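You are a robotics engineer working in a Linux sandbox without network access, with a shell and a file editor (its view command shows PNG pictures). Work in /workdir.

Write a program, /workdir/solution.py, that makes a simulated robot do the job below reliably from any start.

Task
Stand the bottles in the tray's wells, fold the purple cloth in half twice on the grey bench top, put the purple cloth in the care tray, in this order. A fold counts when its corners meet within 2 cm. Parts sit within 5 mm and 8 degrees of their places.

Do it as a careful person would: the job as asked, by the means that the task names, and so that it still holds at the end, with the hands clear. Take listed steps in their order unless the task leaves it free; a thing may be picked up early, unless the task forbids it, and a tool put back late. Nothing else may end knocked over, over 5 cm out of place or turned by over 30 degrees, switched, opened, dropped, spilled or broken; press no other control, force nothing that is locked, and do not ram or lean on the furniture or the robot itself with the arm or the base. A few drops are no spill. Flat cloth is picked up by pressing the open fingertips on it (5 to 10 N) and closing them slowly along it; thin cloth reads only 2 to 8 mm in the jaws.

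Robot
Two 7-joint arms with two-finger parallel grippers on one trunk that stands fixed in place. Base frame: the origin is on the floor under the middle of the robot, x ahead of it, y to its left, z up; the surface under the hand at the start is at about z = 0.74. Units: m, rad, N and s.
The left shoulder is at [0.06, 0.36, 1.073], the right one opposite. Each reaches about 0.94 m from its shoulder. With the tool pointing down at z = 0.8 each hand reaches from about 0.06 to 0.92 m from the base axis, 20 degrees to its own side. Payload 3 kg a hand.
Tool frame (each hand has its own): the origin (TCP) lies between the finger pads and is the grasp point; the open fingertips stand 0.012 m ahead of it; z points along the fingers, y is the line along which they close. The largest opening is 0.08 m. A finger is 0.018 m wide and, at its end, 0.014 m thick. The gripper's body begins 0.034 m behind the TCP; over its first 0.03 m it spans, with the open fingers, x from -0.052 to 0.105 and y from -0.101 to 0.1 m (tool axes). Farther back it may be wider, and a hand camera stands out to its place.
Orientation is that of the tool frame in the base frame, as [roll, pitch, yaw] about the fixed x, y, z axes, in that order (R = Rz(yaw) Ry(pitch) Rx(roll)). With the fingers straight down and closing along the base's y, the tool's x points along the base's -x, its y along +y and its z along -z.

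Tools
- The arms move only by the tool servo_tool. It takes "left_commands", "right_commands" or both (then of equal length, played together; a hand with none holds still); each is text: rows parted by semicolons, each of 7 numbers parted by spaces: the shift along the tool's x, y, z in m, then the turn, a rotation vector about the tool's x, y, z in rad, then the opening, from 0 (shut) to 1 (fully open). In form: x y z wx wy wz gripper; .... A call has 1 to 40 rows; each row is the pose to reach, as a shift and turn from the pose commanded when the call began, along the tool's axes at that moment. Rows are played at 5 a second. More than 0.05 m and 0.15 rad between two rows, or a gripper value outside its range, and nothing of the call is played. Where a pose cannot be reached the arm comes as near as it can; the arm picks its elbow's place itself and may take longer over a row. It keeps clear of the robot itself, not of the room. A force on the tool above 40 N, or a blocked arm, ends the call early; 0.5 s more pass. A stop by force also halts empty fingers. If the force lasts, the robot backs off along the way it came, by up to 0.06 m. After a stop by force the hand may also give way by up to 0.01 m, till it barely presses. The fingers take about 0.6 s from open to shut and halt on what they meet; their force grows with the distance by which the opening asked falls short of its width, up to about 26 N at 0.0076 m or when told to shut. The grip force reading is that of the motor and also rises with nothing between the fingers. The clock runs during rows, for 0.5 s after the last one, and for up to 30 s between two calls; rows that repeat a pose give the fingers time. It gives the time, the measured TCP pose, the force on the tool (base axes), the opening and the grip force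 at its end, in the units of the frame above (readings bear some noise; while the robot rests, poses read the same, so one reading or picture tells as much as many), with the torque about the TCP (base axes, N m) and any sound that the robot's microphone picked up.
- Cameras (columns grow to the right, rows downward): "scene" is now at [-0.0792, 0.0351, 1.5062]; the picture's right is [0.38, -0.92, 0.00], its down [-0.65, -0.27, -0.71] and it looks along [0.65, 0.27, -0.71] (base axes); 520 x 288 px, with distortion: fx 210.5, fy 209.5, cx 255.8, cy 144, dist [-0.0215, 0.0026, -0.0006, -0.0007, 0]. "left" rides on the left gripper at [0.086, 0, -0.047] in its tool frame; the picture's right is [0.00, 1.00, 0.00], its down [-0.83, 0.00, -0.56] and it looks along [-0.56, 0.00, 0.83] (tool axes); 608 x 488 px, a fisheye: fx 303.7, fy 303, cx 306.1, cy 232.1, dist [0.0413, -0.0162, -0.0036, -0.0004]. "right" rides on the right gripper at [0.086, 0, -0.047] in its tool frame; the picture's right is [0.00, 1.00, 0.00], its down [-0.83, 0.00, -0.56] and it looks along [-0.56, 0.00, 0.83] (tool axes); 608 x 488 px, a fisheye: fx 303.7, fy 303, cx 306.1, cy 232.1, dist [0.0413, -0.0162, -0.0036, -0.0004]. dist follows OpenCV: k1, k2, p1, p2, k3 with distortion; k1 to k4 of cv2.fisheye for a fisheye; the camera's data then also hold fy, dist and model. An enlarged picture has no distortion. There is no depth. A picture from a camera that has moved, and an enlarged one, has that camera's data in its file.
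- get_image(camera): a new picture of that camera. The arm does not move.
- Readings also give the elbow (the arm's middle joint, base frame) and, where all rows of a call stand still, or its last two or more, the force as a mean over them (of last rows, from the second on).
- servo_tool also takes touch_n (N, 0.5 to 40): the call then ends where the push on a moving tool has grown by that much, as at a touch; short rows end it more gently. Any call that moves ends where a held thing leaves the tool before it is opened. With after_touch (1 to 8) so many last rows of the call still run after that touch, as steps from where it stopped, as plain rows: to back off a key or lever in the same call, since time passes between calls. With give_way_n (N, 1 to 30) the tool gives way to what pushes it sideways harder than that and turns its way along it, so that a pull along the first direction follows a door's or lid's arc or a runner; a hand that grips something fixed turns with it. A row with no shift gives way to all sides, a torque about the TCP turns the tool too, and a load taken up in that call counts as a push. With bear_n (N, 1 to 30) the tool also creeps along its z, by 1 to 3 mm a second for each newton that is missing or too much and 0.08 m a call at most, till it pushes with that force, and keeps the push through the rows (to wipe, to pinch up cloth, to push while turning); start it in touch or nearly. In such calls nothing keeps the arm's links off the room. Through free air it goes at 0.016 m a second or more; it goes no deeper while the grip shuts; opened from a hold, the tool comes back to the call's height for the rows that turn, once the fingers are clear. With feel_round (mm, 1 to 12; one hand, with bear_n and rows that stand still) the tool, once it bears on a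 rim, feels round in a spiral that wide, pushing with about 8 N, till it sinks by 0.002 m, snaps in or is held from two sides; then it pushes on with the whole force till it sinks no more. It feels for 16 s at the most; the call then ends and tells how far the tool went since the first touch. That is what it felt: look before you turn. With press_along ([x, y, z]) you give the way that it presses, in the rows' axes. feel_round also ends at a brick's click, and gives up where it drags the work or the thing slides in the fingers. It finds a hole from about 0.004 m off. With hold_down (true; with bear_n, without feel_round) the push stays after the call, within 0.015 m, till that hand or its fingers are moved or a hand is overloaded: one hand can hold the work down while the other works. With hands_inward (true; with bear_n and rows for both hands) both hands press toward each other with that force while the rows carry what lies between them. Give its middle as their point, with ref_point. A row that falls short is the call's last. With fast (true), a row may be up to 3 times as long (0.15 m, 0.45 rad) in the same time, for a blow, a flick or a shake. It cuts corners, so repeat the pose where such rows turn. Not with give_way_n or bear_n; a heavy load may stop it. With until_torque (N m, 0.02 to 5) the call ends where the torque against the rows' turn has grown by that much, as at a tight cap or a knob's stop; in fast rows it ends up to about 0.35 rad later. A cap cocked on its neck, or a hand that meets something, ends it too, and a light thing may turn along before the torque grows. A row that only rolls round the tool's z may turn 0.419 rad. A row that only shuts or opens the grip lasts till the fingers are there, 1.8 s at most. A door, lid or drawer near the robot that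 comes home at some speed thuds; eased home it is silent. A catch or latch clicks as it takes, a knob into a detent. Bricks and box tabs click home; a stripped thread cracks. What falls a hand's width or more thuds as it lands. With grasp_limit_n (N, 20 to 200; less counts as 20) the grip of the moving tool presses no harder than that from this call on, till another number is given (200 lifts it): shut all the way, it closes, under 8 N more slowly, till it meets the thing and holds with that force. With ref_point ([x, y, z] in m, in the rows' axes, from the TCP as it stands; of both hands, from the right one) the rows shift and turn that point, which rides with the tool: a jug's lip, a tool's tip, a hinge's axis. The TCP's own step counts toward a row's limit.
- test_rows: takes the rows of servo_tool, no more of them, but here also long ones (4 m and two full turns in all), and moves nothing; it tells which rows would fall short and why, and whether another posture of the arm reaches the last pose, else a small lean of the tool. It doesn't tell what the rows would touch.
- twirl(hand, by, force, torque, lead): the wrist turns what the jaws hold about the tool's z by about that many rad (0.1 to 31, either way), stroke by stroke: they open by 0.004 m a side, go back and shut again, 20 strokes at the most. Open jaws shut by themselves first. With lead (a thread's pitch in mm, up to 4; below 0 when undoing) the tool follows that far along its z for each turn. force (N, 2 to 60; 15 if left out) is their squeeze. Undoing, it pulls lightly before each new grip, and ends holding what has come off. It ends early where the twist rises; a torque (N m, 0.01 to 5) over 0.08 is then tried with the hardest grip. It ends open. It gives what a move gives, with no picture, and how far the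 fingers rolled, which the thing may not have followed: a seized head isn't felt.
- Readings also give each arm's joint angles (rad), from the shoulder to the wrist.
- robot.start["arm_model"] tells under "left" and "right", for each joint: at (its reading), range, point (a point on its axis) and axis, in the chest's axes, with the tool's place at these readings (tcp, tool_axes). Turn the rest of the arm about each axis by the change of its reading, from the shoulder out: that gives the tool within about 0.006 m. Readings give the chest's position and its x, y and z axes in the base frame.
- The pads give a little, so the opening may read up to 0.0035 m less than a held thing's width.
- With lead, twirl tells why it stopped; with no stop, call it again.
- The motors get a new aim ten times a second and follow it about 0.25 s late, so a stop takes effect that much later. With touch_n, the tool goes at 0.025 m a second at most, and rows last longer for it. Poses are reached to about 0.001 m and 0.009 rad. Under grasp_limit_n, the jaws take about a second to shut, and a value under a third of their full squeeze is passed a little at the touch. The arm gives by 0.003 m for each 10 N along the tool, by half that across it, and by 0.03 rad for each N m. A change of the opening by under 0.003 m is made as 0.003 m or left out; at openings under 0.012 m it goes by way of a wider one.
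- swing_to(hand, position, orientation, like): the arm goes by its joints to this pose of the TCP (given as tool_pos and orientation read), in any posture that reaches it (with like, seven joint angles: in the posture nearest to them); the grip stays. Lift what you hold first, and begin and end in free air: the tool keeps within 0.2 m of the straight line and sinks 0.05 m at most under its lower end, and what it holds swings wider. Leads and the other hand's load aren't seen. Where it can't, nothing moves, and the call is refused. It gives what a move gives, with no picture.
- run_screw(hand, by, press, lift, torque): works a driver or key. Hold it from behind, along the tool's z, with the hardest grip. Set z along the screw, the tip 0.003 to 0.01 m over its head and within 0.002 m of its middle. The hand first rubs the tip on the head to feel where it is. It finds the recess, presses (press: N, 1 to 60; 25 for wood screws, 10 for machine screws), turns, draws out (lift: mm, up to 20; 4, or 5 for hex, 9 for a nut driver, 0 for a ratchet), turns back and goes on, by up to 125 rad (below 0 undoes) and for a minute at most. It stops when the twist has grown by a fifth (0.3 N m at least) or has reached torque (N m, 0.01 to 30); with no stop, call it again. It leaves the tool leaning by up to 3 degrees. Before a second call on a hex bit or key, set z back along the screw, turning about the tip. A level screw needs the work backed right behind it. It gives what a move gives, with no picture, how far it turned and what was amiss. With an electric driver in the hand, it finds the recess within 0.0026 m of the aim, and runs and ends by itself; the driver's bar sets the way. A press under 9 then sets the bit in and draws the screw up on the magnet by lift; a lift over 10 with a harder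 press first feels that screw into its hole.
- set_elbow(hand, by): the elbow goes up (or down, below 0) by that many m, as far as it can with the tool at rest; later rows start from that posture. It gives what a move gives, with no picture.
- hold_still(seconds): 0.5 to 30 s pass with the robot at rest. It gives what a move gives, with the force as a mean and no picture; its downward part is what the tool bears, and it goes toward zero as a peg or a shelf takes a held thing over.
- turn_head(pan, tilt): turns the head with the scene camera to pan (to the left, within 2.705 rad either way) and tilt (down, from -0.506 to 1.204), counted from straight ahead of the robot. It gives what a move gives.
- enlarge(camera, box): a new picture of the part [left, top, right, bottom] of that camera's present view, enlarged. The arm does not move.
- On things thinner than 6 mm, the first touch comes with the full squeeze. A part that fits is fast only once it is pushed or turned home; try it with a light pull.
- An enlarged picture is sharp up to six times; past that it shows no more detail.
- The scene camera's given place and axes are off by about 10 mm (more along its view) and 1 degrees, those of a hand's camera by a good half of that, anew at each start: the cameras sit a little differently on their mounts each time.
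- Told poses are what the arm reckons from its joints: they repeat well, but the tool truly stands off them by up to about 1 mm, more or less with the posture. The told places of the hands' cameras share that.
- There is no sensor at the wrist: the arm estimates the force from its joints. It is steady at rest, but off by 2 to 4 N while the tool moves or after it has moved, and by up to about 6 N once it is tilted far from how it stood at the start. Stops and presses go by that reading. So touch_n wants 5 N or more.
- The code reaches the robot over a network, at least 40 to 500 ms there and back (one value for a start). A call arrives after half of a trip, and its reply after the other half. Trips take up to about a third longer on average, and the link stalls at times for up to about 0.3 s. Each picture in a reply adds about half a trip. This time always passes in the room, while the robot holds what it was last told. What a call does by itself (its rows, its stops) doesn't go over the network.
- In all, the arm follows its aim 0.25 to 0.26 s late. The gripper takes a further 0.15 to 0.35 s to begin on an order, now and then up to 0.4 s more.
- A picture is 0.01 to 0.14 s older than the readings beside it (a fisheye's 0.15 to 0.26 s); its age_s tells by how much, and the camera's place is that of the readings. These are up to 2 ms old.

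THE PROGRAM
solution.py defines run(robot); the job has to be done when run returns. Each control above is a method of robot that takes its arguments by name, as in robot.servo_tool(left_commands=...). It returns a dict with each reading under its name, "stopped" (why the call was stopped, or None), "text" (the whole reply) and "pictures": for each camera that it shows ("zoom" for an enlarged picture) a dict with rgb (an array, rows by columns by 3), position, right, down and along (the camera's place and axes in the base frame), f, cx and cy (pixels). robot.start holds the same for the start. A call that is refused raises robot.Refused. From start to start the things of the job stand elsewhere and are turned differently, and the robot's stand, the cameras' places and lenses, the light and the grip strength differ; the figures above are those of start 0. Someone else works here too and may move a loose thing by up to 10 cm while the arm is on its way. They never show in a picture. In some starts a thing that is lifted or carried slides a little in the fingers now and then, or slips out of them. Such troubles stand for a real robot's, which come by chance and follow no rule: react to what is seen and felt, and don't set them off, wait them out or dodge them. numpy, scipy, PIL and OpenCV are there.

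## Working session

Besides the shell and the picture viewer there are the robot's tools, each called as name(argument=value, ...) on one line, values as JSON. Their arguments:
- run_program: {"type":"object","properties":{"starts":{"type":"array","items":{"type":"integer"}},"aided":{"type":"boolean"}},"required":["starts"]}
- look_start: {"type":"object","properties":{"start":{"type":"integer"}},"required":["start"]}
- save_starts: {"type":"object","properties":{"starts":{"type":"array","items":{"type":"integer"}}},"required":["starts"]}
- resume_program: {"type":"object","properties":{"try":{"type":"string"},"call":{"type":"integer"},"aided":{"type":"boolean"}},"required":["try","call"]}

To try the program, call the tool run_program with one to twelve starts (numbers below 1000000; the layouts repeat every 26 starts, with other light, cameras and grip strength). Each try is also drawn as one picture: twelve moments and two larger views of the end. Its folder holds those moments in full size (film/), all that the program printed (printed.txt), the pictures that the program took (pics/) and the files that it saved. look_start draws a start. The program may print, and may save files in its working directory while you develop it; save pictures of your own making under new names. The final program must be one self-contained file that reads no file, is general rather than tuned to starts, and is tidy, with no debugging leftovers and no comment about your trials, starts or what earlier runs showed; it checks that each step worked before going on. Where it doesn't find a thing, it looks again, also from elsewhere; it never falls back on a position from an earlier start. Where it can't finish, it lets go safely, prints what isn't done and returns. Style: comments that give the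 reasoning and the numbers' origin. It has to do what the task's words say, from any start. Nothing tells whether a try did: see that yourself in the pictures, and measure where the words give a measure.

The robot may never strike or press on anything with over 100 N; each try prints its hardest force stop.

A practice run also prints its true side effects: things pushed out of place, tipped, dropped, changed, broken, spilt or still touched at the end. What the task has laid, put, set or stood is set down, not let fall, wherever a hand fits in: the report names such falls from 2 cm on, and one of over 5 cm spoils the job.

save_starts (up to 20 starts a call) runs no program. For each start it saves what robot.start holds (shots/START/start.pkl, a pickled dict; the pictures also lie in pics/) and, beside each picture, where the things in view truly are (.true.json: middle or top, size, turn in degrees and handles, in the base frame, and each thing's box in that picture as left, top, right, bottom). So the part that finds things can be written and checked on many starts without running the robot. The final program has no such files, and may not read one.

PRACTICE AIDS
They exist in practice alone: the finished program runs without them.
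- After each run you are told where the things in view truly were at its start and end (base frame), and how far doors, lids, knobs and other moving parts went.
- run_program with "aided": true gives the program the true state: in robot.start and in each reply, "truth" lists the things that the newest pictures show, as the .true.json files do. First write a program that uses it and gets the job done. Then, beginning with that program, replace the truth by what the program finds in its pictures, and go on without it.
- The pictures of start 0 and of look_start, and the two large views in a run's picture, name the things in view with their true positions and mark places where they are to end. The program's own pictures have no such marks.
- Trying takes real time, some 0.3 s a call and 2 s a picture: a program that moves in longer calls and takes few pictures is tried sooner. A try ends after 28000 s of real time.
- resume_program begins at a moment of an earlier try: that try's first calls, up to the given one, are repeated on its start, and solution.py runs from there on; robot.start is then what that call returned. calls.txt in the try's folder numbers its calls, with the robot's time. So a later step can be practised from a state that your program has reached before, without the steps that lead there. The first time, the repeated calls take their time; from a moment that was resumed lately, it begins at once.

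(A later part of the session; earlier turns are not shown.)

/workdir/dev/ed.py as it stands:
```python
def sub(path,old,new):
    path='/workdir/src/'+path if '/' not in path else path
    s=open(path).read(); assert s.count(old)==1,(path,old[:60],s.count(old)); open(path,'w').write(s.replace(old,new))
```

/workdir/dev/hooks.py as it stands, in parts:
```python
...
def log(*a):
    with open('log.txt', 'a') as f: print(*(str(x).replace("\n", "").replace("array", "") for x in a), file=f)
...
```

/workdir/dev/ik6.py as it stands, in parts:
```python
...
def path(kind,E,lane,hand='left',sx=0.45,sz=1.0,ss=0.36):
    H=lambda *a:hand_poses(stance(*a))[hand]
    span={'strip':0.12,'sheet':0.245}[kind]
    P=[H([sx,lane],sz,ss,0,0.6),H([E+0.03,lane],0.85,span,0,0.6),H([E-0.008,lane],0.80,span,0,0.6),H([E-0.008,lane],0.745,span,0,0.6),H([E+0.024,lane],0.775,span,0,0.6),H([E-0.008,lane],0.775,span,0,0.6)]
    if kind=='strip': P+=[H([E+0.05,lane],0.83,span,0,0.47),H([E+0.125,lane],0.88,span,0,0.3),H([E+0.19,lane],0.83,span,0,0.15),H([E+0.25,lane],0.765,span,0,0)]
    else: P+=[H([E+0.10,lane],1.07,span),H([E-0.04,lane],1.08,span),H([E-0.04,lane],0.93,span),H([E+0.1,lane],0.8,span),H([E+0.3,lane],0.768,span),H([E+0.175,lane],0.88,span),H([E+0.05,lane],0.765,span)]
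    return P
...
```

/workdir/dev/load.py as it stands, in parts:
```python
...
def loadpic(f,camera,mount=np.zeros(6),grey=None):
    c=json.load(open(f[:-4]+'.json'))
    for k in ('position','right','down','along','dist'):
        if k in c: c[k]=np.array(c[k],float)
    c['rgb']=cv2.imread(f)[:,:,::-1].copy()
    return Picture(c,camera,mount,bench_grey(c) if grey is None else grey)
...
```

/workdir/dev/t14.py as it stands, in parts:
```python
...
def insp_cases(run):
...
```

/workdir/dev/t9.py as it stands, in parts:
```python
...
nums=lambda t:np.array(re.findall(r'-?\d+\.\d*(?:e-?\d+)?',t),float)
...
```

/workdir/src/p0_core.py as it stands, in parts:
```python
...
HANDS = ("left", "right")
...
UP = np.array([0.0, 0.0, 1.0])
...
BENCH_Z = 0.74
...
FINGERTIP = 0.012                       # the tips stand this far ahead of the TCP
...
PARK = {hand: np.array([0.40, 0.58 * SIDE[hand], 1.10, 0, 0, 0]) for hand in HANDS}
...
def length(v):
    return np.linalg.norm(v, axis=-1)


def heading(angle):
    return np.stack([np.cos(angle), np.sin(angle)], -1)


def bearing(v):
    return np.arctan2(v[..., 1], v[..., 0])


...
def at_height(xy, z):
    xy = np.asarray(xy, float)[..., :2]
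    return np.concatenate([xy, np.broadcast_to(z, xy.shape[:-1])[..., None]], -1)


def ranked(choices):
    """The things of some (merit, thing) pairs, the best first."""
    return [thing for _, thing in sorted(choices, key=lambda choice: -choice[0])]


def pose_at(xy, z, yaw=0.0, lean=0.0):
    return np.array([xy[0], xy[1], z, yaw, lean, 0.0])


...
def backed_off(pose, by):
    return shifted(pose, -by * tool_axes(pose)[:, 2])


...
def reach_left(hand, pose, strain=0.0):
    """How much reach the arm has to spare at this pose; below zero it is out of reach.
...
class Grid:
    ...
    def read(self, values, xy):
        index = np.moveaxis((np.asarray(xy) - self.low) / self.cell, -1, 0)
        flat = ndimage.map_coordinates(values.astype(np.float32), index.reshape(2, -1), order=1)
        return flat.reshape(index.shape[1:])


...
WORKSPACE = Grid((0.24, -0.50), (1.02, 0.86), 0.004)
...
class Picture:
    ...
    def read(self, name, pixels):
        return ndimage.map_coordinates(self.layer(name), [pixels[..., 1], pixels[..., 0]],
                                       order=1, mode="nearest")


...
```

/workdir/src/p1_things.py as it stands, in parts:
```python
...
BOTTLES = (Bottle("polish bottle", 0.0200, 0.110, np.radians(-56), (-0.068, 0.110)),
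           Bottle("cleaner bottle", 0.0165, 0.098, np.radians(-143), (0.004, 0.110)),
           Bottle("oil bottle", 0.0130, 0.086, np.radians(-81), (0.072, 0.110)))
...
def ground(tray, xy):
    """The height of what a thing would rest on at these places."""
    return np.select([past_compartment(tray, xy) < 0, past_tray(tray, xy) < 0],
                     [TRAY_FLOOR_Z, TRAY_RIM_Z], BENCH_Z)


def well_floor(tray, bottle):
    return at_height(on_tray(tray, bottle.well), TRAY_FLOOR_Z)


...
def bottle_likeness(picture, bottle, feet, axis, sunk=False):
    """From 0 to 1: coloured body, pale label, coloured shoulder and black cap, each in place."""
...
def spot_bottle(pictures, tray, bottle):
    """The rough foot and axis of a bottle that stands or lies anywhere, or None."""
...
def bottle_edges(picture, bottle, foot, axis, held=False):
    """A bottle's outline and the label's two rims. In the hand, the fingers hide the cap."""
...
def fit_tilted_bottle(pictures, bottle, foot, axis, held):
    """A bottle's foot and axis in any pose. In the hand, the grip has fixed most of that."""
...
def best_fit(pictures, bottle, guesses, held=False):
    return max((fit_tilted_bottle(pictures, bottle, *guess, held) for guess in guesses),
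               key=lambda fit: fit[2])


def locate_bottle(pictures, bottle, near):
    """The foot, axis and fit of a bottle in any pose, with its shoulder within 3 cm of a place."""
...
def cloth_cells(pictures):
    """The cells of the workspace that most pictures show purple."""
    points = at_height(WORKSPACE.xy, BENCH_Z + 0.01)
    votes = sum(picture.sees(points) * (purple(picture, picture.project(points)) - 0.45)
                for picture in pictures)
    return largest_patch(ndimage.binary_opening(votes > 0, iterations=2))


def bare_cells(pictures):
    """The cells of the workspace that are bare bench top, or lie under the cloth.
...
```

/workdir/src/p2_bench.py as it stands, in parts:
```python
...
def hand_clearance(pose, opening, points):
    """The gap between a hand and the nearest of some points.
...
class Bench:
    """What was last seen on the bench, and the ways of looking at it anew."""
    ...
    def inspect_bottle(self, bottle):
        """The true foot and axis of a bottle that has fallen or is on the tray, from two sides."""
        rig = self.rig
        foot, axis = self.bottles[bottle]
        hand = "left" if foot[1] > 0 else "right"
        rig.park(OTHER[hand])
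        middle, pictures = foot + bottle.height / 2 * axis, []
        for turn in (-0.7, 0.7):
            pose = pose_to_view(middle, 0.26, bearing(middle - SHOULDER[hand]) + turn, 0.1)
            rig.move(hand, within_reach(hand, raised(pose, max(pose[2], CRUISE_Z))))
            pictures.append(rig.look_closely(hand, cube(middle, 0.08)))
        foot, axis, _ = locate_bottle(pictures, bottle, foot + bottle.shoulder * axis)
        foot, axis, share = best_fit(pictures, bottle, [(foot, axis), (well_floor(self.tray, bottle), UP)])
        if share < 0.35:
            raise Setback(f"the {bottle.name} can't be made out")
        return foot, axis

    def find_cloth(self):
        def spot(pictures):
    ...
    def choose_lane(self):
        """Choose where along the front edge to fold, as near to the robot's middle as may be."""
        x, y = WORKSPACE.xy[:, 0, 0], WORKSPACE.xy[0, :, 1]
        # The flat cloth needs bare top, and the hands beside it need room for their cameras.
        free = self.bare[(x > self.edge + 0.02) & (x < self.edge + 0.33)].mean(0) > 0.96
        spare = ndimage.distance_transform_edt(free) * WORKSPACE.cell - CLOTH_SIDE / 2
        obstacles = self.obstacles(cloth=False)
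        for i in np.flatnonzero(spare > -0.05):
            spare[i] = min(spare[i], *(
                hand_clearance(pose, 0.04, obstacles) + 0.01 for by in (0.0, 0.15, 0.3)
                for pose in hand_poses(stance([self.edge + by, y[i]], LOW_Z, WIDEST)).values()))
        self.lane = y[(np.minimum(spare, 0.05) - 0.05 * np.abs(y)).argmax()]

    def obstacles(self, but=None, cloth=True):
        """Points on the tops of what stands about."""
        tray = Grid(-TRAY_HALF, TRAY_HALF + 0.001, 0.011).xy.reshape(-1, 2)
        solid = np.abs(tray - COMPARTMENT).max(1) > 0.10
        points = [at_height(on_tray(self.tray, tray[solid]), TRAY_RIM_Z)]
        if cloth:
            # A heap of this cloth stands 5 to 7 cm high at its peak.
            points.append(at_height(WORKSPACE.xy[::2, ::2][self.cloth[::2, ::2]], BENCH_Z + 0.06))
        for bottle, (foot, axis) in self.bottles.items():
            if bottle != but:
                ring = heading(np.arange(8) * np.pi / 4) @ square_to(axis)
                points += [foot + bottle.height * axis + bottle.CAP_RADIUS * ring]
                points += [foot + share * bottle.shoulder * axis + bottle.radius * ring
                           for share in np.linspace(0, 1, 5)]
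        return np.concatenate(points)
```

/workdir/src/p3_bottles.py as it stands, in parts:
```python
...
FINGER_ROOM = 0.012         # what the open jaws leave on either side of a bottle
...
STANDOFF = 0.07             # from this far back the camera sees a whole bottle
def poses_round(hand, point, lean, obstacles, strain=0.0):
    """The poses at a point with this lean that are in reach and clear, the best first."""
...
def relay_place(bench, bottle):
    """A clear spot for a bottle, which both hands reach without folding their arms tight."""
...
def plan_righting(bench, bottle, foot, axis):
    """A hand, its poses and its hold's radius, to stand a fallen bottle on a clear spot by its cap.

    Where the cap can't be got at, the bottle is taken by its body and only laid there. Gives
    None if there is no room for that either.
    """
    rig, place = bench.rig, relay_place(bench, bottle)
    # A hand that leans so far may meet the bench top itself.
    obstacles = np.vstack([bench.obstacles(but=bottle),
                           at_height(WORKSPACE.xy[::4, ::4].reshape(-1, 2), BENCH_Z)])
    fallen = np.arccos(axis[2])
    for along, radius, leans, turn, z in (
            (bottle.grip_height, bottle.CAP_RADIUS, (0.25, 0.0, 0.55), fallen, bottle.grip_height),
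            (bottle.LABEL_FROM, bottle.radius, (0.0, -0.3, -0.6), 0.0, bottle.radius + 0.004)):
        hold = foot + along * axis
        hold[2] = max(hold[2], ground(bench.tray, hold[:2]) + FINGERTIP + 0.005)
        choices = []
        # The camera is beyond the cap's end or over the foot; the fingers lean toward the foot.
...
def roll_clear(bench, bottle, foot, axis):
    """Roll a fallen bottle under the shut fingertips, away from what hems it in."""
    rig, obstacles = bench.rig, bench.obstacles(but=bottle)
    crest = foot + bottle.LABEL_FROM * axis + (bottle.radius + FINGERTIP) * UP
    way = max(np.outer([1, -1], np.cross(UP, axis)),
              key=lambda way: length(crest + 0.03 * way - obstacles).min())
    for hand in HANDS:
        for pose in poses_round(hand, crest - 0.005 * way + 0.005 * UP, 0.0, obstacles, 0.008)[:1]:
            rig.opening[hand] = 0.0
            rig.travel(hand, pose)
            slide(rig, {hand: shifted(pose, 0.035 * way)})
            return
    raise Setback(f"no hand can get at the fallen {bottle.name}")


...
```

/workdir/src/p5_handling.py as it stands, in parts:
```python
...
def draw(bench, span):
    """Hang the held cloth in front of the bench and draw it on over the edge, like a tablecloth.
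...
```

View /workdir/tmp/m.png

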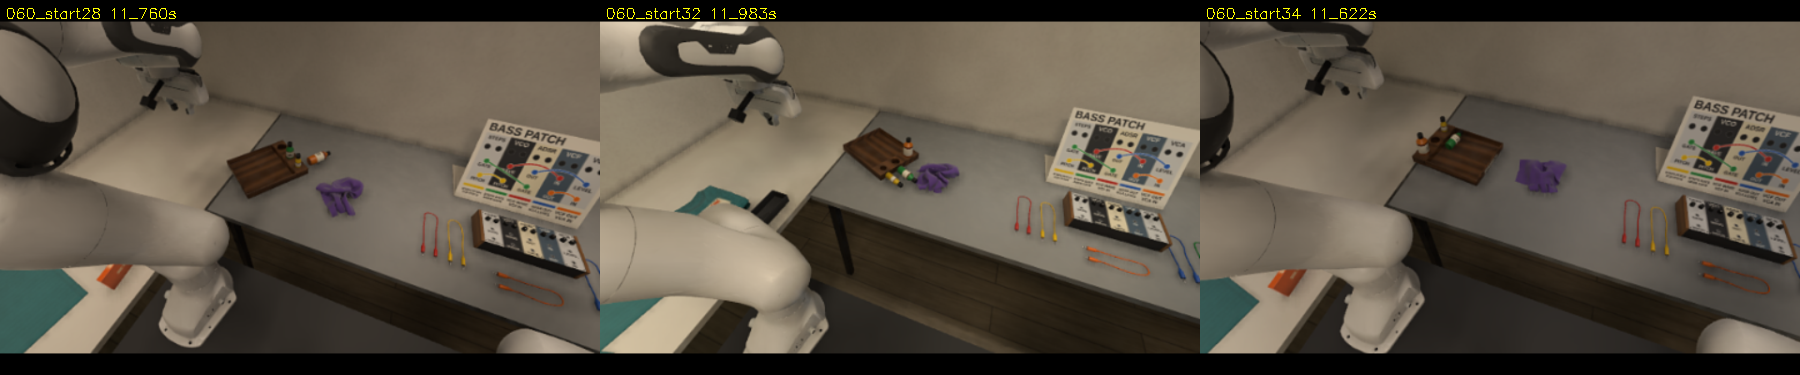

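```bash
cd /workdir && cat > dev/t15.py <<'EOF'
exec(open('/workdir/dev/t14.py').read().split("if __name__")[0])
def bench_at(run,which=0):
    """state at the which-th roll_clear"""
    L=open(run+'/log.txt').read().splitlines()
    m=[l for l in L if l.startswith('fit_mounts')][-1]
    mount={h:nums(m.split(h+':')[1])[:6] for h in HANDS}
    tray=nums(m.split('->')[1])[:3]
    i=[i for i,l in enumerate(L) if l.startswith('INSPECT')][which]
    n=nums(L[i].split('bottle')[1]); b=[b for b in BOTTLES if b.name in L[i]][0]
    k=sum(1 for l in L[:i] if 'get_image' in l or ' enlarge ' in l)
    fs=sorted([f for f in glob.glob(run+'/pics/*.png') if not os.path.basename(f).startswith('000')],key=lambda f:int(os.path.basename(f).split('_')[0]))
    fs=[f for f in fs[:k] if 'zoom' not in f][-4:]
    P=[loadpic(f,h,mount[h]) for f in fs for h in HANDS if h in f]
    class R: 
        aim=dict(PARK)
        def can_follow(s,h,p): print('   try',h,p[3].round(2),p[-4].round(2)); return False
        def way_to(s,h,p): return [p]*3
    B=Bench(R()); B.tray=tray; B.cloth,B.bare=cloth_cells(P),bare_cells(P)
    B.bottles={x:(spot_bottle(P,tray,x) or (well_floor(tray,x),UP)) for x in BOTTLES}
    return B,b,n[:3],n[3:6],P
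if __name__=='__main__':
    B,b,f,a,P=bench_at('/workdir/runs/060_start'+sys.argv[1],int(sys.argv[2]))
    print(b.name,f,a,B.bottles.values(),relay_place(B,b))
    print(plan_righting(B,b,f,a))
EOF
python3 dev/t15.py 28 2 | cut -c1-300; python3 dev/t15.py 32 1 | cut -c1-300; grep -c test_rows runs/060_start28/calls.txt
```

```text
0Traceback (most recent call last):
  File "/workdir/dev/t15.py", line 1, in <module>
    exec(open('/workdir/dev/t14.py').read().split("if __name__")[0])
    ~~~~^^^^^^^^^^^^^^^^^^^^^^^^^^^^^^^^^^^^^^^^^^^^^^^^^^^^^^^^^^^^
  File "<string>", line 1
    exec(open('/workdir/dev/t9.py').read().split("
                                                 ^
SyntaxError: unterminated string literal (detected at line 1)
Traceback (most recent call last):
  File "/workdir/dev/t15.py", line 1, in <module>
    exec(open('/workdir/dev/t14.py').read().split("if __name__")[0])
    ~~~~^^^^^^^^^^^^^^^^^^^^^^^^^^^^^^^^^^^^^^^^^^^^^^^^^^^^^^^^^^^^
  File "<string>", line 1
    exec(open('/workdir/dev/t9.py').read().split("
                                                 ^
SyntaxError: unterminated string literal (detected at line 1)
```

```bash
cd /workdir && sed -i '1s/.*/exec(open("\/workdir\/dev\/t14.py").read().split("\\nif __name__")[0])/' dev/t15.py && python3 dev/t15.py 28 2 | cut -c1-300; python3 dev/t15.py 32 1 | cut -c1-300; sed -n 150,175p runs/060_start28/calls.txt | cut -c1-100
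```

```text
polish bottle [0.75  0.368 0.76 ] [ 0.807 -0.591 -0.006] dict_values([(array([0.7536, 0.4378, 0.76  ]), array([-0.0723, -0.9974,  0.    ])), (array([0.663, 0.348, 0.745]), array([0., 0., 1.])), (array([0.604, 0.296, 0.77 ]), array([0., 0., 1.]))]) [ 0.704 -0.004]
None
cleaner bottle [0.697 0.308 0.76 ] [-0.433 -0.901 -0.036] dict_values([(array([0.76 , 0.312, 0.77 ]), array([0., 0., 1.])), (array([0.6986, 0.3042, 0.7565]), array([-0.5247, -0.8513,  0.    ])), (array([0.6603, 0.342 , 0.753 ]), array([-0.5247, -0.8513,  0.    ]))]) [0.576 0.156]
None
150 263.9 s servo_tool
151 265.5 s servo_tool
152 266.8 s servo_tool
153 272.8 s servo_tool
154 272.9 s get_image
155 273.0 s get_image
156 274.8 s servo_tool
157 274.9 s get_image
158 275.0 s get_image
159 280.0 s servo_tool
160 283.0 s servo_tool
161 283.1 s enlarge
162 286.7 s servo_tool
163 286.8 s enlarge
164 294.2 s servo_tool
165 301.1 s servo_tool
166 303.1 s servo_tool
167 304.6 s servo_tool
168 306.0 s servo_tool
169 312.4 s servo_tool
170 312.4 s get_image
171 312.6 s get_image
172 314.4 s servo_tool
173 314.5 s get_image
174 314.6 s get_image
175 319.5 s servo_tool
```

```bash
cd /workdir && cat > dev/t16.py <<'EOF'
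exec(open("/workdir/dev/t15.py").read().split("\nif __name__")[0])
B,bottle,foot,axis,P=bench_at('/workdir/runs/060_start'+sys.argv[1],int(sys.argv[2]))
place=relay_place(B,bottle)
obstacles = np.vstack([B.obstacles(but=bottle),at_height(WORKSPACE.xy[::4, ::4].reshape(-1, 2), BENCH_Z)])
fallen=np.arccos(axis[2])
for along, radius, leans, turn, z in (
            (bottle.grip_height, bottle.CAP_RADIUS, (0.25, 0.0, 0.55), fallen, bottle.grip_height),
            (bottle.LABEL_FROM, bottle.radius, (0.0, -0.3, -0.6), 0.0, bottle.radius + 0.004)):
        hold = foot + along * axis
        hold[2] = max(hold[2], ground(B.tray, hold[:2]) + FINGERTIP + 0.005)
        for hand, beyond, lean, turns in product(HANDS, (1, -1), leans, (-1, 0, 1)):
            take = pose_at(hold, hold[2], bearing(-beyond * axis) + 2 * np.pi * turns, beyond * lean)
            reach = min(reach_left(hand, pose, 0.008) for pose in (take, backed_off(take, STANDOFF)))
            if reach<-0.1: continue
            print(along,hand,beyond,lean,turns,'reach %.3f clear %.3f'%(reach,hand_clearance(take, 2 * (radius + FINGER_ROOM), obstacles)),len(poses_round(hand, at_height(place, BENCH_Z + z), beyond * (lean - turn),obstacles)))
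EOF
python3 dev/t16.py 28 2;  python3 dev/t16.py 32 1
```

```text
0.103 left 1 0.25 -1 reach -0.074 clear 0.005 4
0.103 left 1 0.0 -1 reach -0.081 clear 0.007 0
0.103 left -1 0.25 0 reach -0.040 clear 0.005 0
0.103 left -1 0.0 0 reach 0.013 clear 0.007 0
0.0305 left 1 0.0 -1 reach -0.092 clear 0.008 3
0.0305 left -1 0.0 0 reach 0.072 clear -0.026 3
0.0305 left -1 -0.3 0 reach 0.112 clear -0.038 0
0.0305 left -1 -0.6 0 reach 0.137 clear -0.043 0
0.091 left 1 0.25 0 reach 0.039 clear -0.030 10
0.091 left 1 0.0 0 reach 0.061 clear -0.009 9
0.091 left 1 0.55 0 reach 0.014 clear -0.043 13
0.091 left -1 0.25 0 reach 0.180 clear -0.019 0
0.091 left -1 0.0 0 reach 0.172 clear -0.009 0
0.091 left -1 0.55 0 reach 0.180 clear -0.030 10
0.091 right 1 0.25 0 reach -0.008 clear -0.030 8
0.091 right 1 0.0 0 reach -0.049 clear -0.009 8
0.091 right 1 0.55 0 reach 0.025 clear -0.043 9
0.091 right -1 0.25 1 reach -0.044 clear -0.019 0
0.091 right -1 0.0 1 reach -0.049 clear -0.009 0
0.091 right -1 0.55 1 reach -0.052 clear -0.030 11
0.0305 left 1 0.0 0 reach 0.080 clear -0.009 1
0.0305 left 1 -0.3 0 reach 0.098 clear -0.032 6
0.0305 left 1 -0.6 0 reach 0.095 clear -0.039 8
0.0305 left -1 0.0 0 reach 0.157 clear -0.036 1
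0.0305 left -1 -0.3 0 reach 0.135 clear -0.041 7
0.0305 left -1 -0.6 0 reach 0.095 clear -0.040 0
```

```bash
cd /workdir && grep -E "locate_bottle" runs/060_start34/log.txt | cut -c1-200; cat > dev/t17.py <<'EOF'
exec(open("/workdir/dev/t15.py").read().split("\nif __name__")[0])
C=insp_cases('/workdir/runs/060_start34')
ims=[]
for P,b,near,f,a,s,t in [C[1],C[4]]:
    print(b.name,near,f,a,s,t['centre'])
    for p in P:
        im=np.clip(p.data['rgb'][...,::-1]*(200/p.grey.mean()),0,255).astype(np.uint8)
        ims.append(cv2.resize(draw(p,bottle_edges(p,b,f,a),im),(400,400)))
cv2.imwrite('/workdir/tmp/m.png',np.hstack(ims))
EOF
python3 dev/t17.py
```

```text
locate_bottle (pol, [0.516 0.516 0.848]) -> ([0.511 0.514 0.771], [-0.    -0.006  1.   ], 0.7102)
locate_bottle (cle, [0.676 0.444 0.761]) -> ([0.618 0.465 0.747], [ 0.954 -0.244  0.174], 0.3295)
locate_bottle (oil, [0.644 0.32  0.758]) -> ([0.64  0.373 0.76 ], [-0.009 -0.999 -0.036], 0.7614)
locate_bottle (cle, [0.676 0.444 0.761]) -> ([0.623 0.467 0.741], [ 0.869 -0.394  0.3  ], 0.2670)
locate_bottle (cle, [0.676 0.444 0.761]) -> ([0.618 0.464 0.743], [ 0.95 -0.23  0.21], 0.3352)
locate_bottle (cle, [0.676 0.448 0.761]) -> ([0.618 0.464 0.743], [ 0.949 -0.228  0.218], 0.3352)
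locate_bottle (cle, [0.676 0.444 0.761]) -> ([0.618 0.465 0.746], [ 0.951 -0.241  0.194], 0.3295)
locate_bottle (cle, [0.676 0.444 0.761]) -> ([0.619 0.464 0.743], [ 0.949 -0.232  0.213], 0.3182)
locate_bottle (cle, [0.676 0.444 0.761]) -> ([0.623 0.445 0.732], [0.97  0.022 0.242], 0.2955)
locate_bottle (cle, [0.676 0.444 0.761]) -> ([0.618 0.464 0.744], [ 0.949 -0.235  0.209], 0.3409)
locate_bottle (cle, [0.676 0.444 0.761]) -> ([0.619 0.465 0.742], [ 0.947 -0.235  0.218], 0.3352)
cleaner bottle [0.676 0.444 0.761] [0.618 0.465 0.747] [ 0.954 -0.244  0.174] 0.3295 [0.657, 0.449, 0.762]
cleaner bottle [0.676 0.444 0.761] [0.618 0.464 0.743] [ 0.95 -0.23  0.21] 0.3352 [0.657, 0.449, 0.762]
```

View /workdir/tmp/m.png

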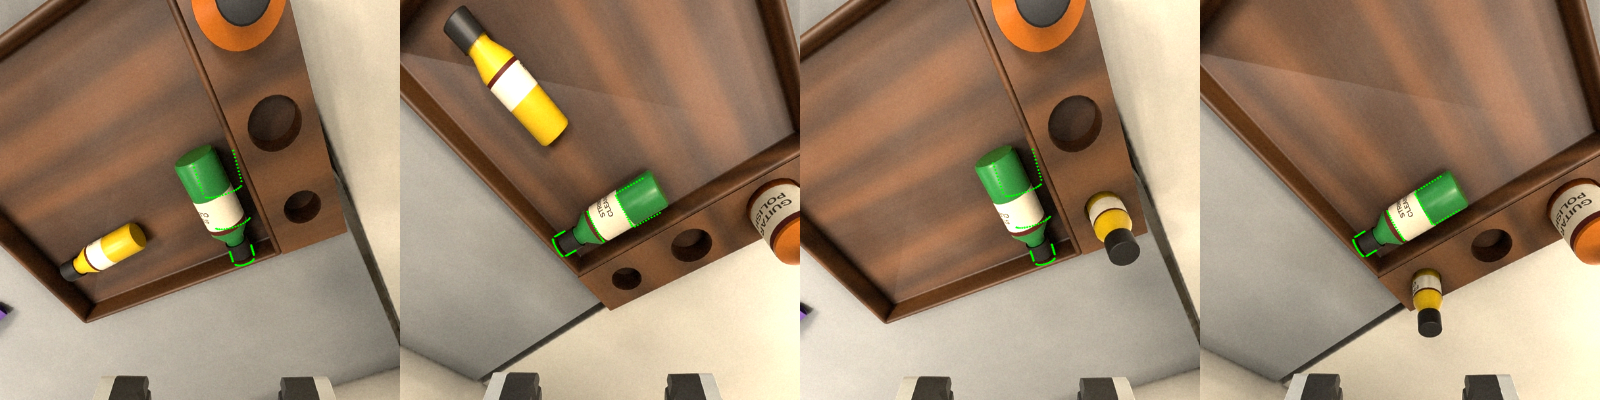

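```bash
cd /workdir && cat > dev/t18.py <<'EOF'
exec(open("/workdir/dev/t15.py").read().split("\nif __name__")[0])
def tray_of(run):
    m=[l for l in open(run+'/log.txt') if l.startswith('fit_mounts')][-1]; return nums(m.split('->')[1])[:3]
def locate2(pictures,tray,bottle,near):
    steps = np.arange(-0.03, 0.031, 0.005)
    shoulders = near + np.array(list(product(steps, repeat=3)))
    guesses = []
    for tilt in np.pi/12*np.arange(8):
        for turn in np.linspace(0, 2 * np.pi, int(24 * np.sin(tilt)) + 1, endpoint=False):
            axis = at_height(np.sin(tilt) * heading(turn), np.cos(tilt))
            feet = shoulders - bottle.shoulder * axis
            above=feet[:,2]-bottle.radius*np.sin(tilt)>BENCH_Z-0.005
            weights = above*sum(bottle_likeness(picture, bottle, feet, axis) for picture in pictures)**6
            guesses.append((weights.sum(), (feet[weights >= 0.7 * weights.max()].mean(0), axis)))
    foot, axis, _ = best_fit(pictures, bottle, ranked(guesses)[:12])
    other_end = foot + (bottle.LABEL_FROM + bottle.label_to) * axis
    return best_fit(pictures, bottle, [(foot, axis), (other_end, -axis)])
for d in sorted(glob.glob('/workdir/runs/060*')):
    last=None; n=0
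    for P,b,near,f,a,s,t in insp_cases(d):
        if t['centre']==last: continue
        n+=1
        if n>4: break
        last=t['centre']; err=1000*(f+b.height/2*a-t['centre'])
        f2,a2,s2=locate2(P,tray_of(d),b,near); err2=1000*(f2+b.height/2*a2-t['centre'])
        print(d[-7:],b.name[:3],'tilt',t['tilt'],'share %.2f'%s,'err',err.round(),'| share %.2f'%s2,err2.round(),a2.round(2))
EOF
timeout 560 python3 dev/t18.py
```

```text
start27 pol tilt 0 share 0.77 err [-0.  1. -1.] | share 0.77 [-1.  1. -1.] [-0. -0.  1.]
start27 oil tilt 0 share 0.66 err [-1.  0. -1.] | share 0.62 [-0.  0. -1.] [ 0. -0.  1.]
start27 cle tilt 90 share 0.66 err [-2. -0. -1.] | share 0.64 [-2. -0. -2.] [-0.99 -0.13  0.03]
start28 cle tilt 0 share 0.59 err [-1. -1. -2.] | share 0.60 [-0. -2. -2.] [-0.01 -0.01  1.  ]
start28 oil tilt 0 share 0.49 err [-0. -2. -1.] | share 0.49 [-1. -2. -1.] [-0.01 -0.02  1.  ]
start28 pol tilt 90 share 0.56 err [ 0. -4. -0.] | share 0.56 [ 0. -3. -0.] [ 0.81 -0.59 -0.01]
start28 pol tilt 90 share 0.72 err [-1. -3. -0.] | share 0.72 [-1. -3. -0.] [ 0.8 -0.6 -0. ]
start29 pol tilt 0 share 0.69 err [-1. -1.  0.] | share 0.70 [-1. -1.  1.] [-0.01 -0.    1.  ]
start29 cle tilt 0 share 0.57 err [-3. -2.  0.] | share 0.56 [-2. -2.  1.] [-0.   -0.01  1.  ]
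start29 oil tilt 90 share 0.56 err [-3. -3. -1.] | share 0.56 [-3. -2.  1.] [-0.08  1.   -0.  ]
start29 oil tilt 90 share 0.58 err [-2. -3.  0.] | share 0.57 [-2. -3.  1.] [-0.08  1.   -0.03]
start30 cle tilt 0 share 0.65 err [-1.  2. -1.] | share 0.65 [-1.  2. -0.] [-0. -0.  1.]
start30 pol tilt 90 share 0.59 err [-1.  1. -1.] | share 0.58 [-2.  1.  0.] [ 0.72 -0.69 -0.02]
start30 oil tilt 90 share 0.64 err [-2.  1. -2.] | share 0.65 [-2.  2. -2.] [-0.66 -0.75 -0.01]
start30 oil tilt 90 share 0.60 err [-3.  2. -0.] | share 0.61 [-3.  3.  0.] [-0.64 -0.77 -0.05]
start32 pol tilt 0 share 0.66 err [1. 1. 2.] | share 0.64 [1. 0. 3.] [ 0. -0.  1.]
start32 cle tilt 90 share 0.81 err [1. 1. 1.] | share 0.80 [1. 1. 2.] [-0.45 -0.89 -0.04]
start32 cle tilt 90 share 0.66 err [-1.  2.  3.] | share 0.65 [-1.  2.  4.] [-0.42 -0.9  -0.06]
start32 cle tilt 90 share 0.79 err [2. 0. 2.] | share 0.78 [2. 0. 2.] [-0.45 -0.89 -0.04]
start34 pol tilt 0 share 0.71 err [1. 1. 1.] | share 0.70 [1. 1. 1.] [-0.   -0.01  1.  ]
start34 cle tilt 90 share 0.33 err [ 8.  4. -6.] | share 0.30 [ 14.  -2. -18.] [0.97 0.02 0.24]
start34 oil tilt 90 share 0.76 err [-0.  0.  0.] | share 0.76 [-0.  0.  2.] [-0.01 -1.   -0.04]
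start34 cle tilt 90 share 0.27 err [ 9. -1. -6.] | share 0.26 [ 8. -1. -5.] [ 0.89 -0.35  0.29]
```

```bash
cd /workdir && cat > dev/t19.py <<'EOF'
exec(open("/workdir/dev/t15.py").read().split("\nif __name__")[0])
run='/workdir/runs/060_start34'
B,b,f,a,P=bench_at(run,1)
b=BOTTLES[1]; g=B.bottles[b]; print(g)
C=insp_cases(run)
P,b,near,f,a,s,t=C[1]
ax=at_height(heading(np.radians(-7)),0); tf=np.array(t['centre'])-b.height/2*ax
ims=[]
for guess in (g,(tf,ax)):
    f,a,s=fit_tilted_bottle(P,b,*guess,False); print(f,a,s,1000*(f+b.height/2*a-t['centre']))
    print([bottle_likeness(p,b,guess[0][None],guess[1]) for p in P])
    for p in P:
        im=np.clip(p.data['rgb'][...,::-1]*(200/p.grey.mean()),0,255).astype(np.uint8)
        ims.append(cv2.resize(draw(p,bottle_edges(p,b,f,a),im),(400,400)))
cv2.imwrite('/workdir/tmp/m.png',np.hstack(ims))
EOF
python3 dev/t19.py
```

```text
(array([0.6101, 0.4508, 0.7615]), array([ 0.9991, -0.0432,  0.    ]))
[0.6098 0.455  0.7609] [ 0.9874 -0.1397  0.0741] 0.30113636363636365 [ 1.1963 -0.8878  2.5365]
[array([1.]), array([1.])]
[0.61   0.4549 0.7605] [ 0.9874 -0.1384  0.0769] 0.2840909090909091 [ 1.3427 -0.8899  2.2977]
[array([1.]), array([1.])]
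```

```bash
cd /workdir && cat > dev/t19.py <<'EOF'
exec(open("/workdir/dev/t15.py").read().split("\nif __name__")[0])
def best_fit(pictures, bottle, guesses, held=False):
    fits=[fit_tilted_bottle(pictures, bottle, *guess, held) for guess in guesses]
    fits=[(f,a,s+0.2*np.mean([bottle_likeness(p,bottle,f[None],a) for p in pictures])) for f,a,s in fits]
    return max(fits,key=lambda fit: fit[2])
for d in sorted(glob.glob('/workdir/runs/060*34')+glob.glob('/workdir/runs/059*')):
    last=None; n=0
    for P,b,near,f,a,s,t in insp_cases(d):
        if t['centre']==last and '060' not in d: continue
        n+=1
        if n>4: break
        last=t['centre']; err=1000*(f+b.height/2*a-t['centre'])
        f2,a2,s2=locate_bottle(P,b,near); err2=1000*(f2+b.height/2*a2-t['centre'])
        print(d[-11:],b.name[:3],'tilt',t['tilt'],'share %.2f'%s,'err',err.round(),'| share %.2f'%s2,err2.round(),a2.round(2),np.ravel([bottle_likeness(p,b,f2[None],a2) for p in P]))
EOF
timeout 560 python3 dev/t19.py
```

```text
059_start27 pol tilt 90 share 0.77 err [ 0.  0. -1.] | share 0.94 [-0.  0. -0.] [-0.99 -0.14 -0.  ] [1. 1.]
059_start27 oil tilt 90 share 0.77 err [-1.  1. -1.] | share 0.96 [-1.  1. -2.] [-1.   -0.05  0.03] [1. 1.]
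059_start27 cle tilt 90 share 0.73 err [-1.  0.  1.] | share 0.80 [-2. -0.  0.] [ 0.28 -0.96 -0.02] [0.9891 0.    ]
059_start27 cle tilt 90 share 0.81 err [-1.  1.  1.] | share 1.00 [-1.  0.  0.] [ 0.97 -0.25 -0.02] [1. 1.]
059_start28 cle tilt 0 share 0.49 err [-0. -1.  0.] | share 0.58 [ 0. -0.  0.] [-0.02 -0.    1.  ] [0.3 1. ]
059_start28 pol tilt 90 share 0.34 err [-8.  6.  1.] | share 0.70 [ 1. -0. -2.] [ 0.79 -0.61 -0.  ] [0.0262 0.8523]
059_start29 oil tilt 0 share 0.61 err [-4. -3. -1.] | share 0.77 [-3. -2. -1.] [0.02 0.01 1.  ] [1. 1.]
059_start30 cle tilt 0 share 0.68 err [-3.  2. -2.] | share 0.74 [-2.  2. -1.] [ 0. -0.  1.] [0.6322 0.2738]
059_start30 pol tilt 90 share 0.61 err [-3.  2. -1.] | share 0.79 [-3.  2. -0.] [ 0.73 -0.69 -0.02] [0.8732 0.9686]
059_start32 cle tilt 0 share 0.59 err [ 1.  1. -1.] | share 0.70 [ 1.  2. -1.] [ 0. -0.  1.] [0.3    0.9485]
059_start32 oil tilt 0 share 0.59 err [1. 2. 0.] | share 0.84 [1. 2. 0.] [-0.02 -0.    1.  ] [1. 1.]
059_start34 cle tilt 90 share 0.47 err [1. 0. 1.] | share 0.45 [ 1. -2.  6.] [ 0.94 -0.32  0.11] [0.819 1.   ]
059_start34 oil tilt 90 share 0.89 err [-0.  1.  1.] | share 0.92 [0. 1. 2.] [-0.   -1.   -0.03] [0.0083 0.4736]
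059_start37 pol tilt 0 share 0.66 err [-1.  1.  1.] | share 0.86 [-1.  1.  2.] [-0.01 -0.01  1.  ] [1. 1.]
059_start37 cle tilt 0 share 0.69 err [-1.  1.  1.] | share 0.83 [-1.  1.  2.] [-0.01 -0.    1.  ] [0.3 1. ]
059_start37 oil tilt 0 share 0.69 err [-1.  0.  1.] | share 0.88 [-1. -0.  2.] [-0.01 -0.    1.  ] [1. 1.]
059_start47 cle tilt 0 share 0.66 err [-0.  2. -1.] | share 0.73 [-0.  1. -2.] [-0. -0.  1.] [0.3 0.3]
059_start47 pol tilt 0 share 0.58 err [ 0.  1. -2.] | share 0.78 [-0.  1. -3.] [-0.01 -0.01  1.  ] [0.5413 1.    ]
059_start47 oil tilt 0 share 0.56 err [-0.  2. -0.] | share 0.77 [ 0.  1. -2.] [-0.02 -0.02  1.  ] [0.8753 1.    ]
060_start34 pol tilt 0 share 0.71 err [1. 1. 1.] | share 0.90 [1. 1. 1.] [-0.   -0.01  1.  ] [1.     0.9474]
060_start34 cle tilt 90 share 0.33 err [ 8.  4. -6.] | share 0.51 [ 8.  4. -8.] [ 0.95 -0.23  0.21] [0.9049 0.9492]
060_start34 oil tilt 90 share 0.76 err [-0.  0.  0.] | share 0.83 [-0.  0.  2.] [-0.01 -1.   -0.04] [0.4244 0.1898]
060_start34 cle tilt 90 share 0.27 err [ 9. -1. -6.] | share 0.40 [-8.  1. -0.] [-0.99  0.12  0.02] [0.     0.3009]
```

```bash
cd /workdir && cat > tmp/e.py <<'EOF'
exec(open('/workdir/dev/ed.py').read())
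sub('p1_things.py','''    return max((fit_tilted_bottle(pictures, bottle, *guess, held) for guess in guesses),
               key=lambda fit: fit[2])
''','''    """The best fit from several guesses. One that has the bottle sunk in the bench counts less."""
    def merit(fit):
        foot, axis, share = fit
        return share - 20 * max(BENCH_Z - foot[2] + bottle.radius * length(axis[:2]), 0)
    return max((fit_tilted_bottle(pictures, bottle, *guess, held) for guess in guesses), key=merit)
''')
sub('p2_bench.py','''        foot, axis, _ = locate_bottle(pictures, bottle, foot + bottle.shoulder * axis)
        foot, axis, share = best_fit(pictures, bottle, [(foot, axis), (well_floor(self.tray, bottle), UP)])
        if share < 0.35:
''','''        foot, axis, share = best_fit(pictures, bottle, [
            (foot, axis), (well_floor(self.tray, bottle), UP),
            locate_bottle(pictures, bottle, foot + bottle.shoulder * axis)[:2]])
        # Against the tray's dark wood, as little as 0.3 of a bottle's outline shows.
        if share < 0.25:
''')
sub('p2_bench.py','obstacles = self.obstacles(cloth=False)','obstacles = self.obstacles(heap=-1.0)')
sub('p2_bench.py','''    def obstacles(self, but=None, cloth=True):
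        """Points on the tops of what stands about."""
''','''    def obstacles(self, but=None, heap=0.06):
        """Points on the tops of what stands about. The cloth's heap is 5 to 7 cm high at its peak."""
''')
sub('p2_bench.py','''        if cloth:
            # A heap of this cloth stands 5 to 7 cm high at its peak.
            points.append(at_height(WORKSPACE.xy[::2, ::2][self.cloth[::2, ::2]], BENCH_Z + 0.06))
''','''        if heap:
            points.append(at_height(WORKSPACE.xy[::2, ::2][self.cloth[::2, ::2]], BENCH_Z + heap))
''')
sub('p2_bench.py','obstacles(heap=-1.0)','obstacles(heap=None)')
sub('p3_bottles.py','''    # A hand that leans so far may meet the bench top itself.
    obstacles = np.vstack([bench.obstacles(but=bottle),
''','''    # A hand that leans so far may meet the bench top itself. Brushing the cloth does no harm.
    obstacles = np.vstack([bench.obstacles(but=bottle, heap=0.02),
''')
sub('p3_bottles.py','''            (bottle.LABEL_FROM, bottle.radius, (0.0, -0.3, -0.6), 0.0, bottle.radius + 0.004)):
''','''            *((share * bottle.shoulder, bottle.radius, (0.0, -0.3, 0.3), 0.0, bottle.radius + 0.004)
              for share in (0.5, 0.85, 0.15))):
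''')
sub('p3_bottles.py','rig, obstacles = bench.rig, bench.obstacles(but=bottle)\n    crest','rig, obstacles = bench.rig, bench.obstacles(but=bottle, heap=0.02)\n    crest')
EOF
python3 tmp/e.py; grep -n "obstacles(" src/*.py; python3 dev/t15.py 28 2 | cut -c1-200 | head -8; python3 dev/t15.py 32 1 | cut -c1-200| head -8; python3 dev/t15.py 34 -1 | cut -c1-200| head -8
```

```text
src/p2_bench.py:212:        obstacles = self.obstacles(heap=None)
src/p2_bench.py:219:    def obstacles(self, but=None, heap=0.06):
src/p3_bottles.py:29:    obstacles = bench.obstacles(but=bottle)
src/p3_bottles.py:55:    obstacles = bench.obstacles(but=bottle)
src/p3_bottles.py:189:    obstacles = np.vstack([bench.obstacles(but=bottle, heap=0.02),
src/p3_bottles.py:220:    rig, obstacles = bench.rig, bench.obstacles(but=bottle, heap=0.02)
src/p5_handling.py:103:    obstacles = bench.obstacles(cloth=False)
src/p6_folding.py:32:    obstacles = bench.obstacles(cloth=False)
src/p6_folding.py:180:    middle, obstacles = on_tray(bench.tray, COMPARTMENT), bench.obstacles(cloth=False)
polish bottle [0.75  0.368 0.76 ] [ 0.807 -0.591 -0.006] dict_values([(array([0.7536, 0.4378, 0.76  ]), array([-0.0723, -0.9974,  0.    ])), (array([0.663, 0.348, 0.745]), array([0., 0., 1.])), (array
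   try left [ 0.78  0.34  0.76 -0.63 -0.3   0.  ] [ 0.7  -0.    0.78 -1.71 -0.3   0.  ]
   try left [ 0.78  0.34  0.76 -0.63 -0.3   0.  ] [ 0.7  -0.    0.78 -2.11 -0.3   0.  ]
   try left [ 0.78  0.34  0.76 -0.63 -0.3   0.  ] [ 0.7  -0.    0.78  0.69 -0.3   0.  ]
   try left [ 0.78  0.34  0.76 -0.63 -0.3   0.  ] [ 0.7  -0.    0.78 -3.11 -0.3   0.  ]
   try left [ 0.78  0.34  0.76 -0.63 -0.3   0.  ] [ 0.7  -0.    0.78 -3.31 -0.3   0.  ]
   try left [ 0.78  0.34  0.76 -0.63 -0.3   0.  ] [ 0.7  -0.    0.78 -3.51 -0.3   0.  ]
   try left [ 0.78  0.34  0.76 -0.63 -0.3   0.  ] [ 0.7  -0.    0.78 -3.71 -0.3   0.  ]
cleaner bottle [0.697 0.308 0.76 ] [-0.433 -0.901 -0.036] dict_values([(array([0.76 , 0.312, 0.77 ]), array([0., 0., 1.])), (array([0.6986, 0.3042, 0.7565]), array([-0.5247, -0.8513,  0.    ])), (arra
None
cleaner bottle [0.618 0.464 0.744] [ 0.949 -0.234  0.212] dict_values([(array([0.528, 0.516, 0.77 ]), array([0., 0., 1.])), (array([0.61  , 0.444 , 0.7615]), array([1., 0., 0.])), (array([0.668, 0.5  
None
```

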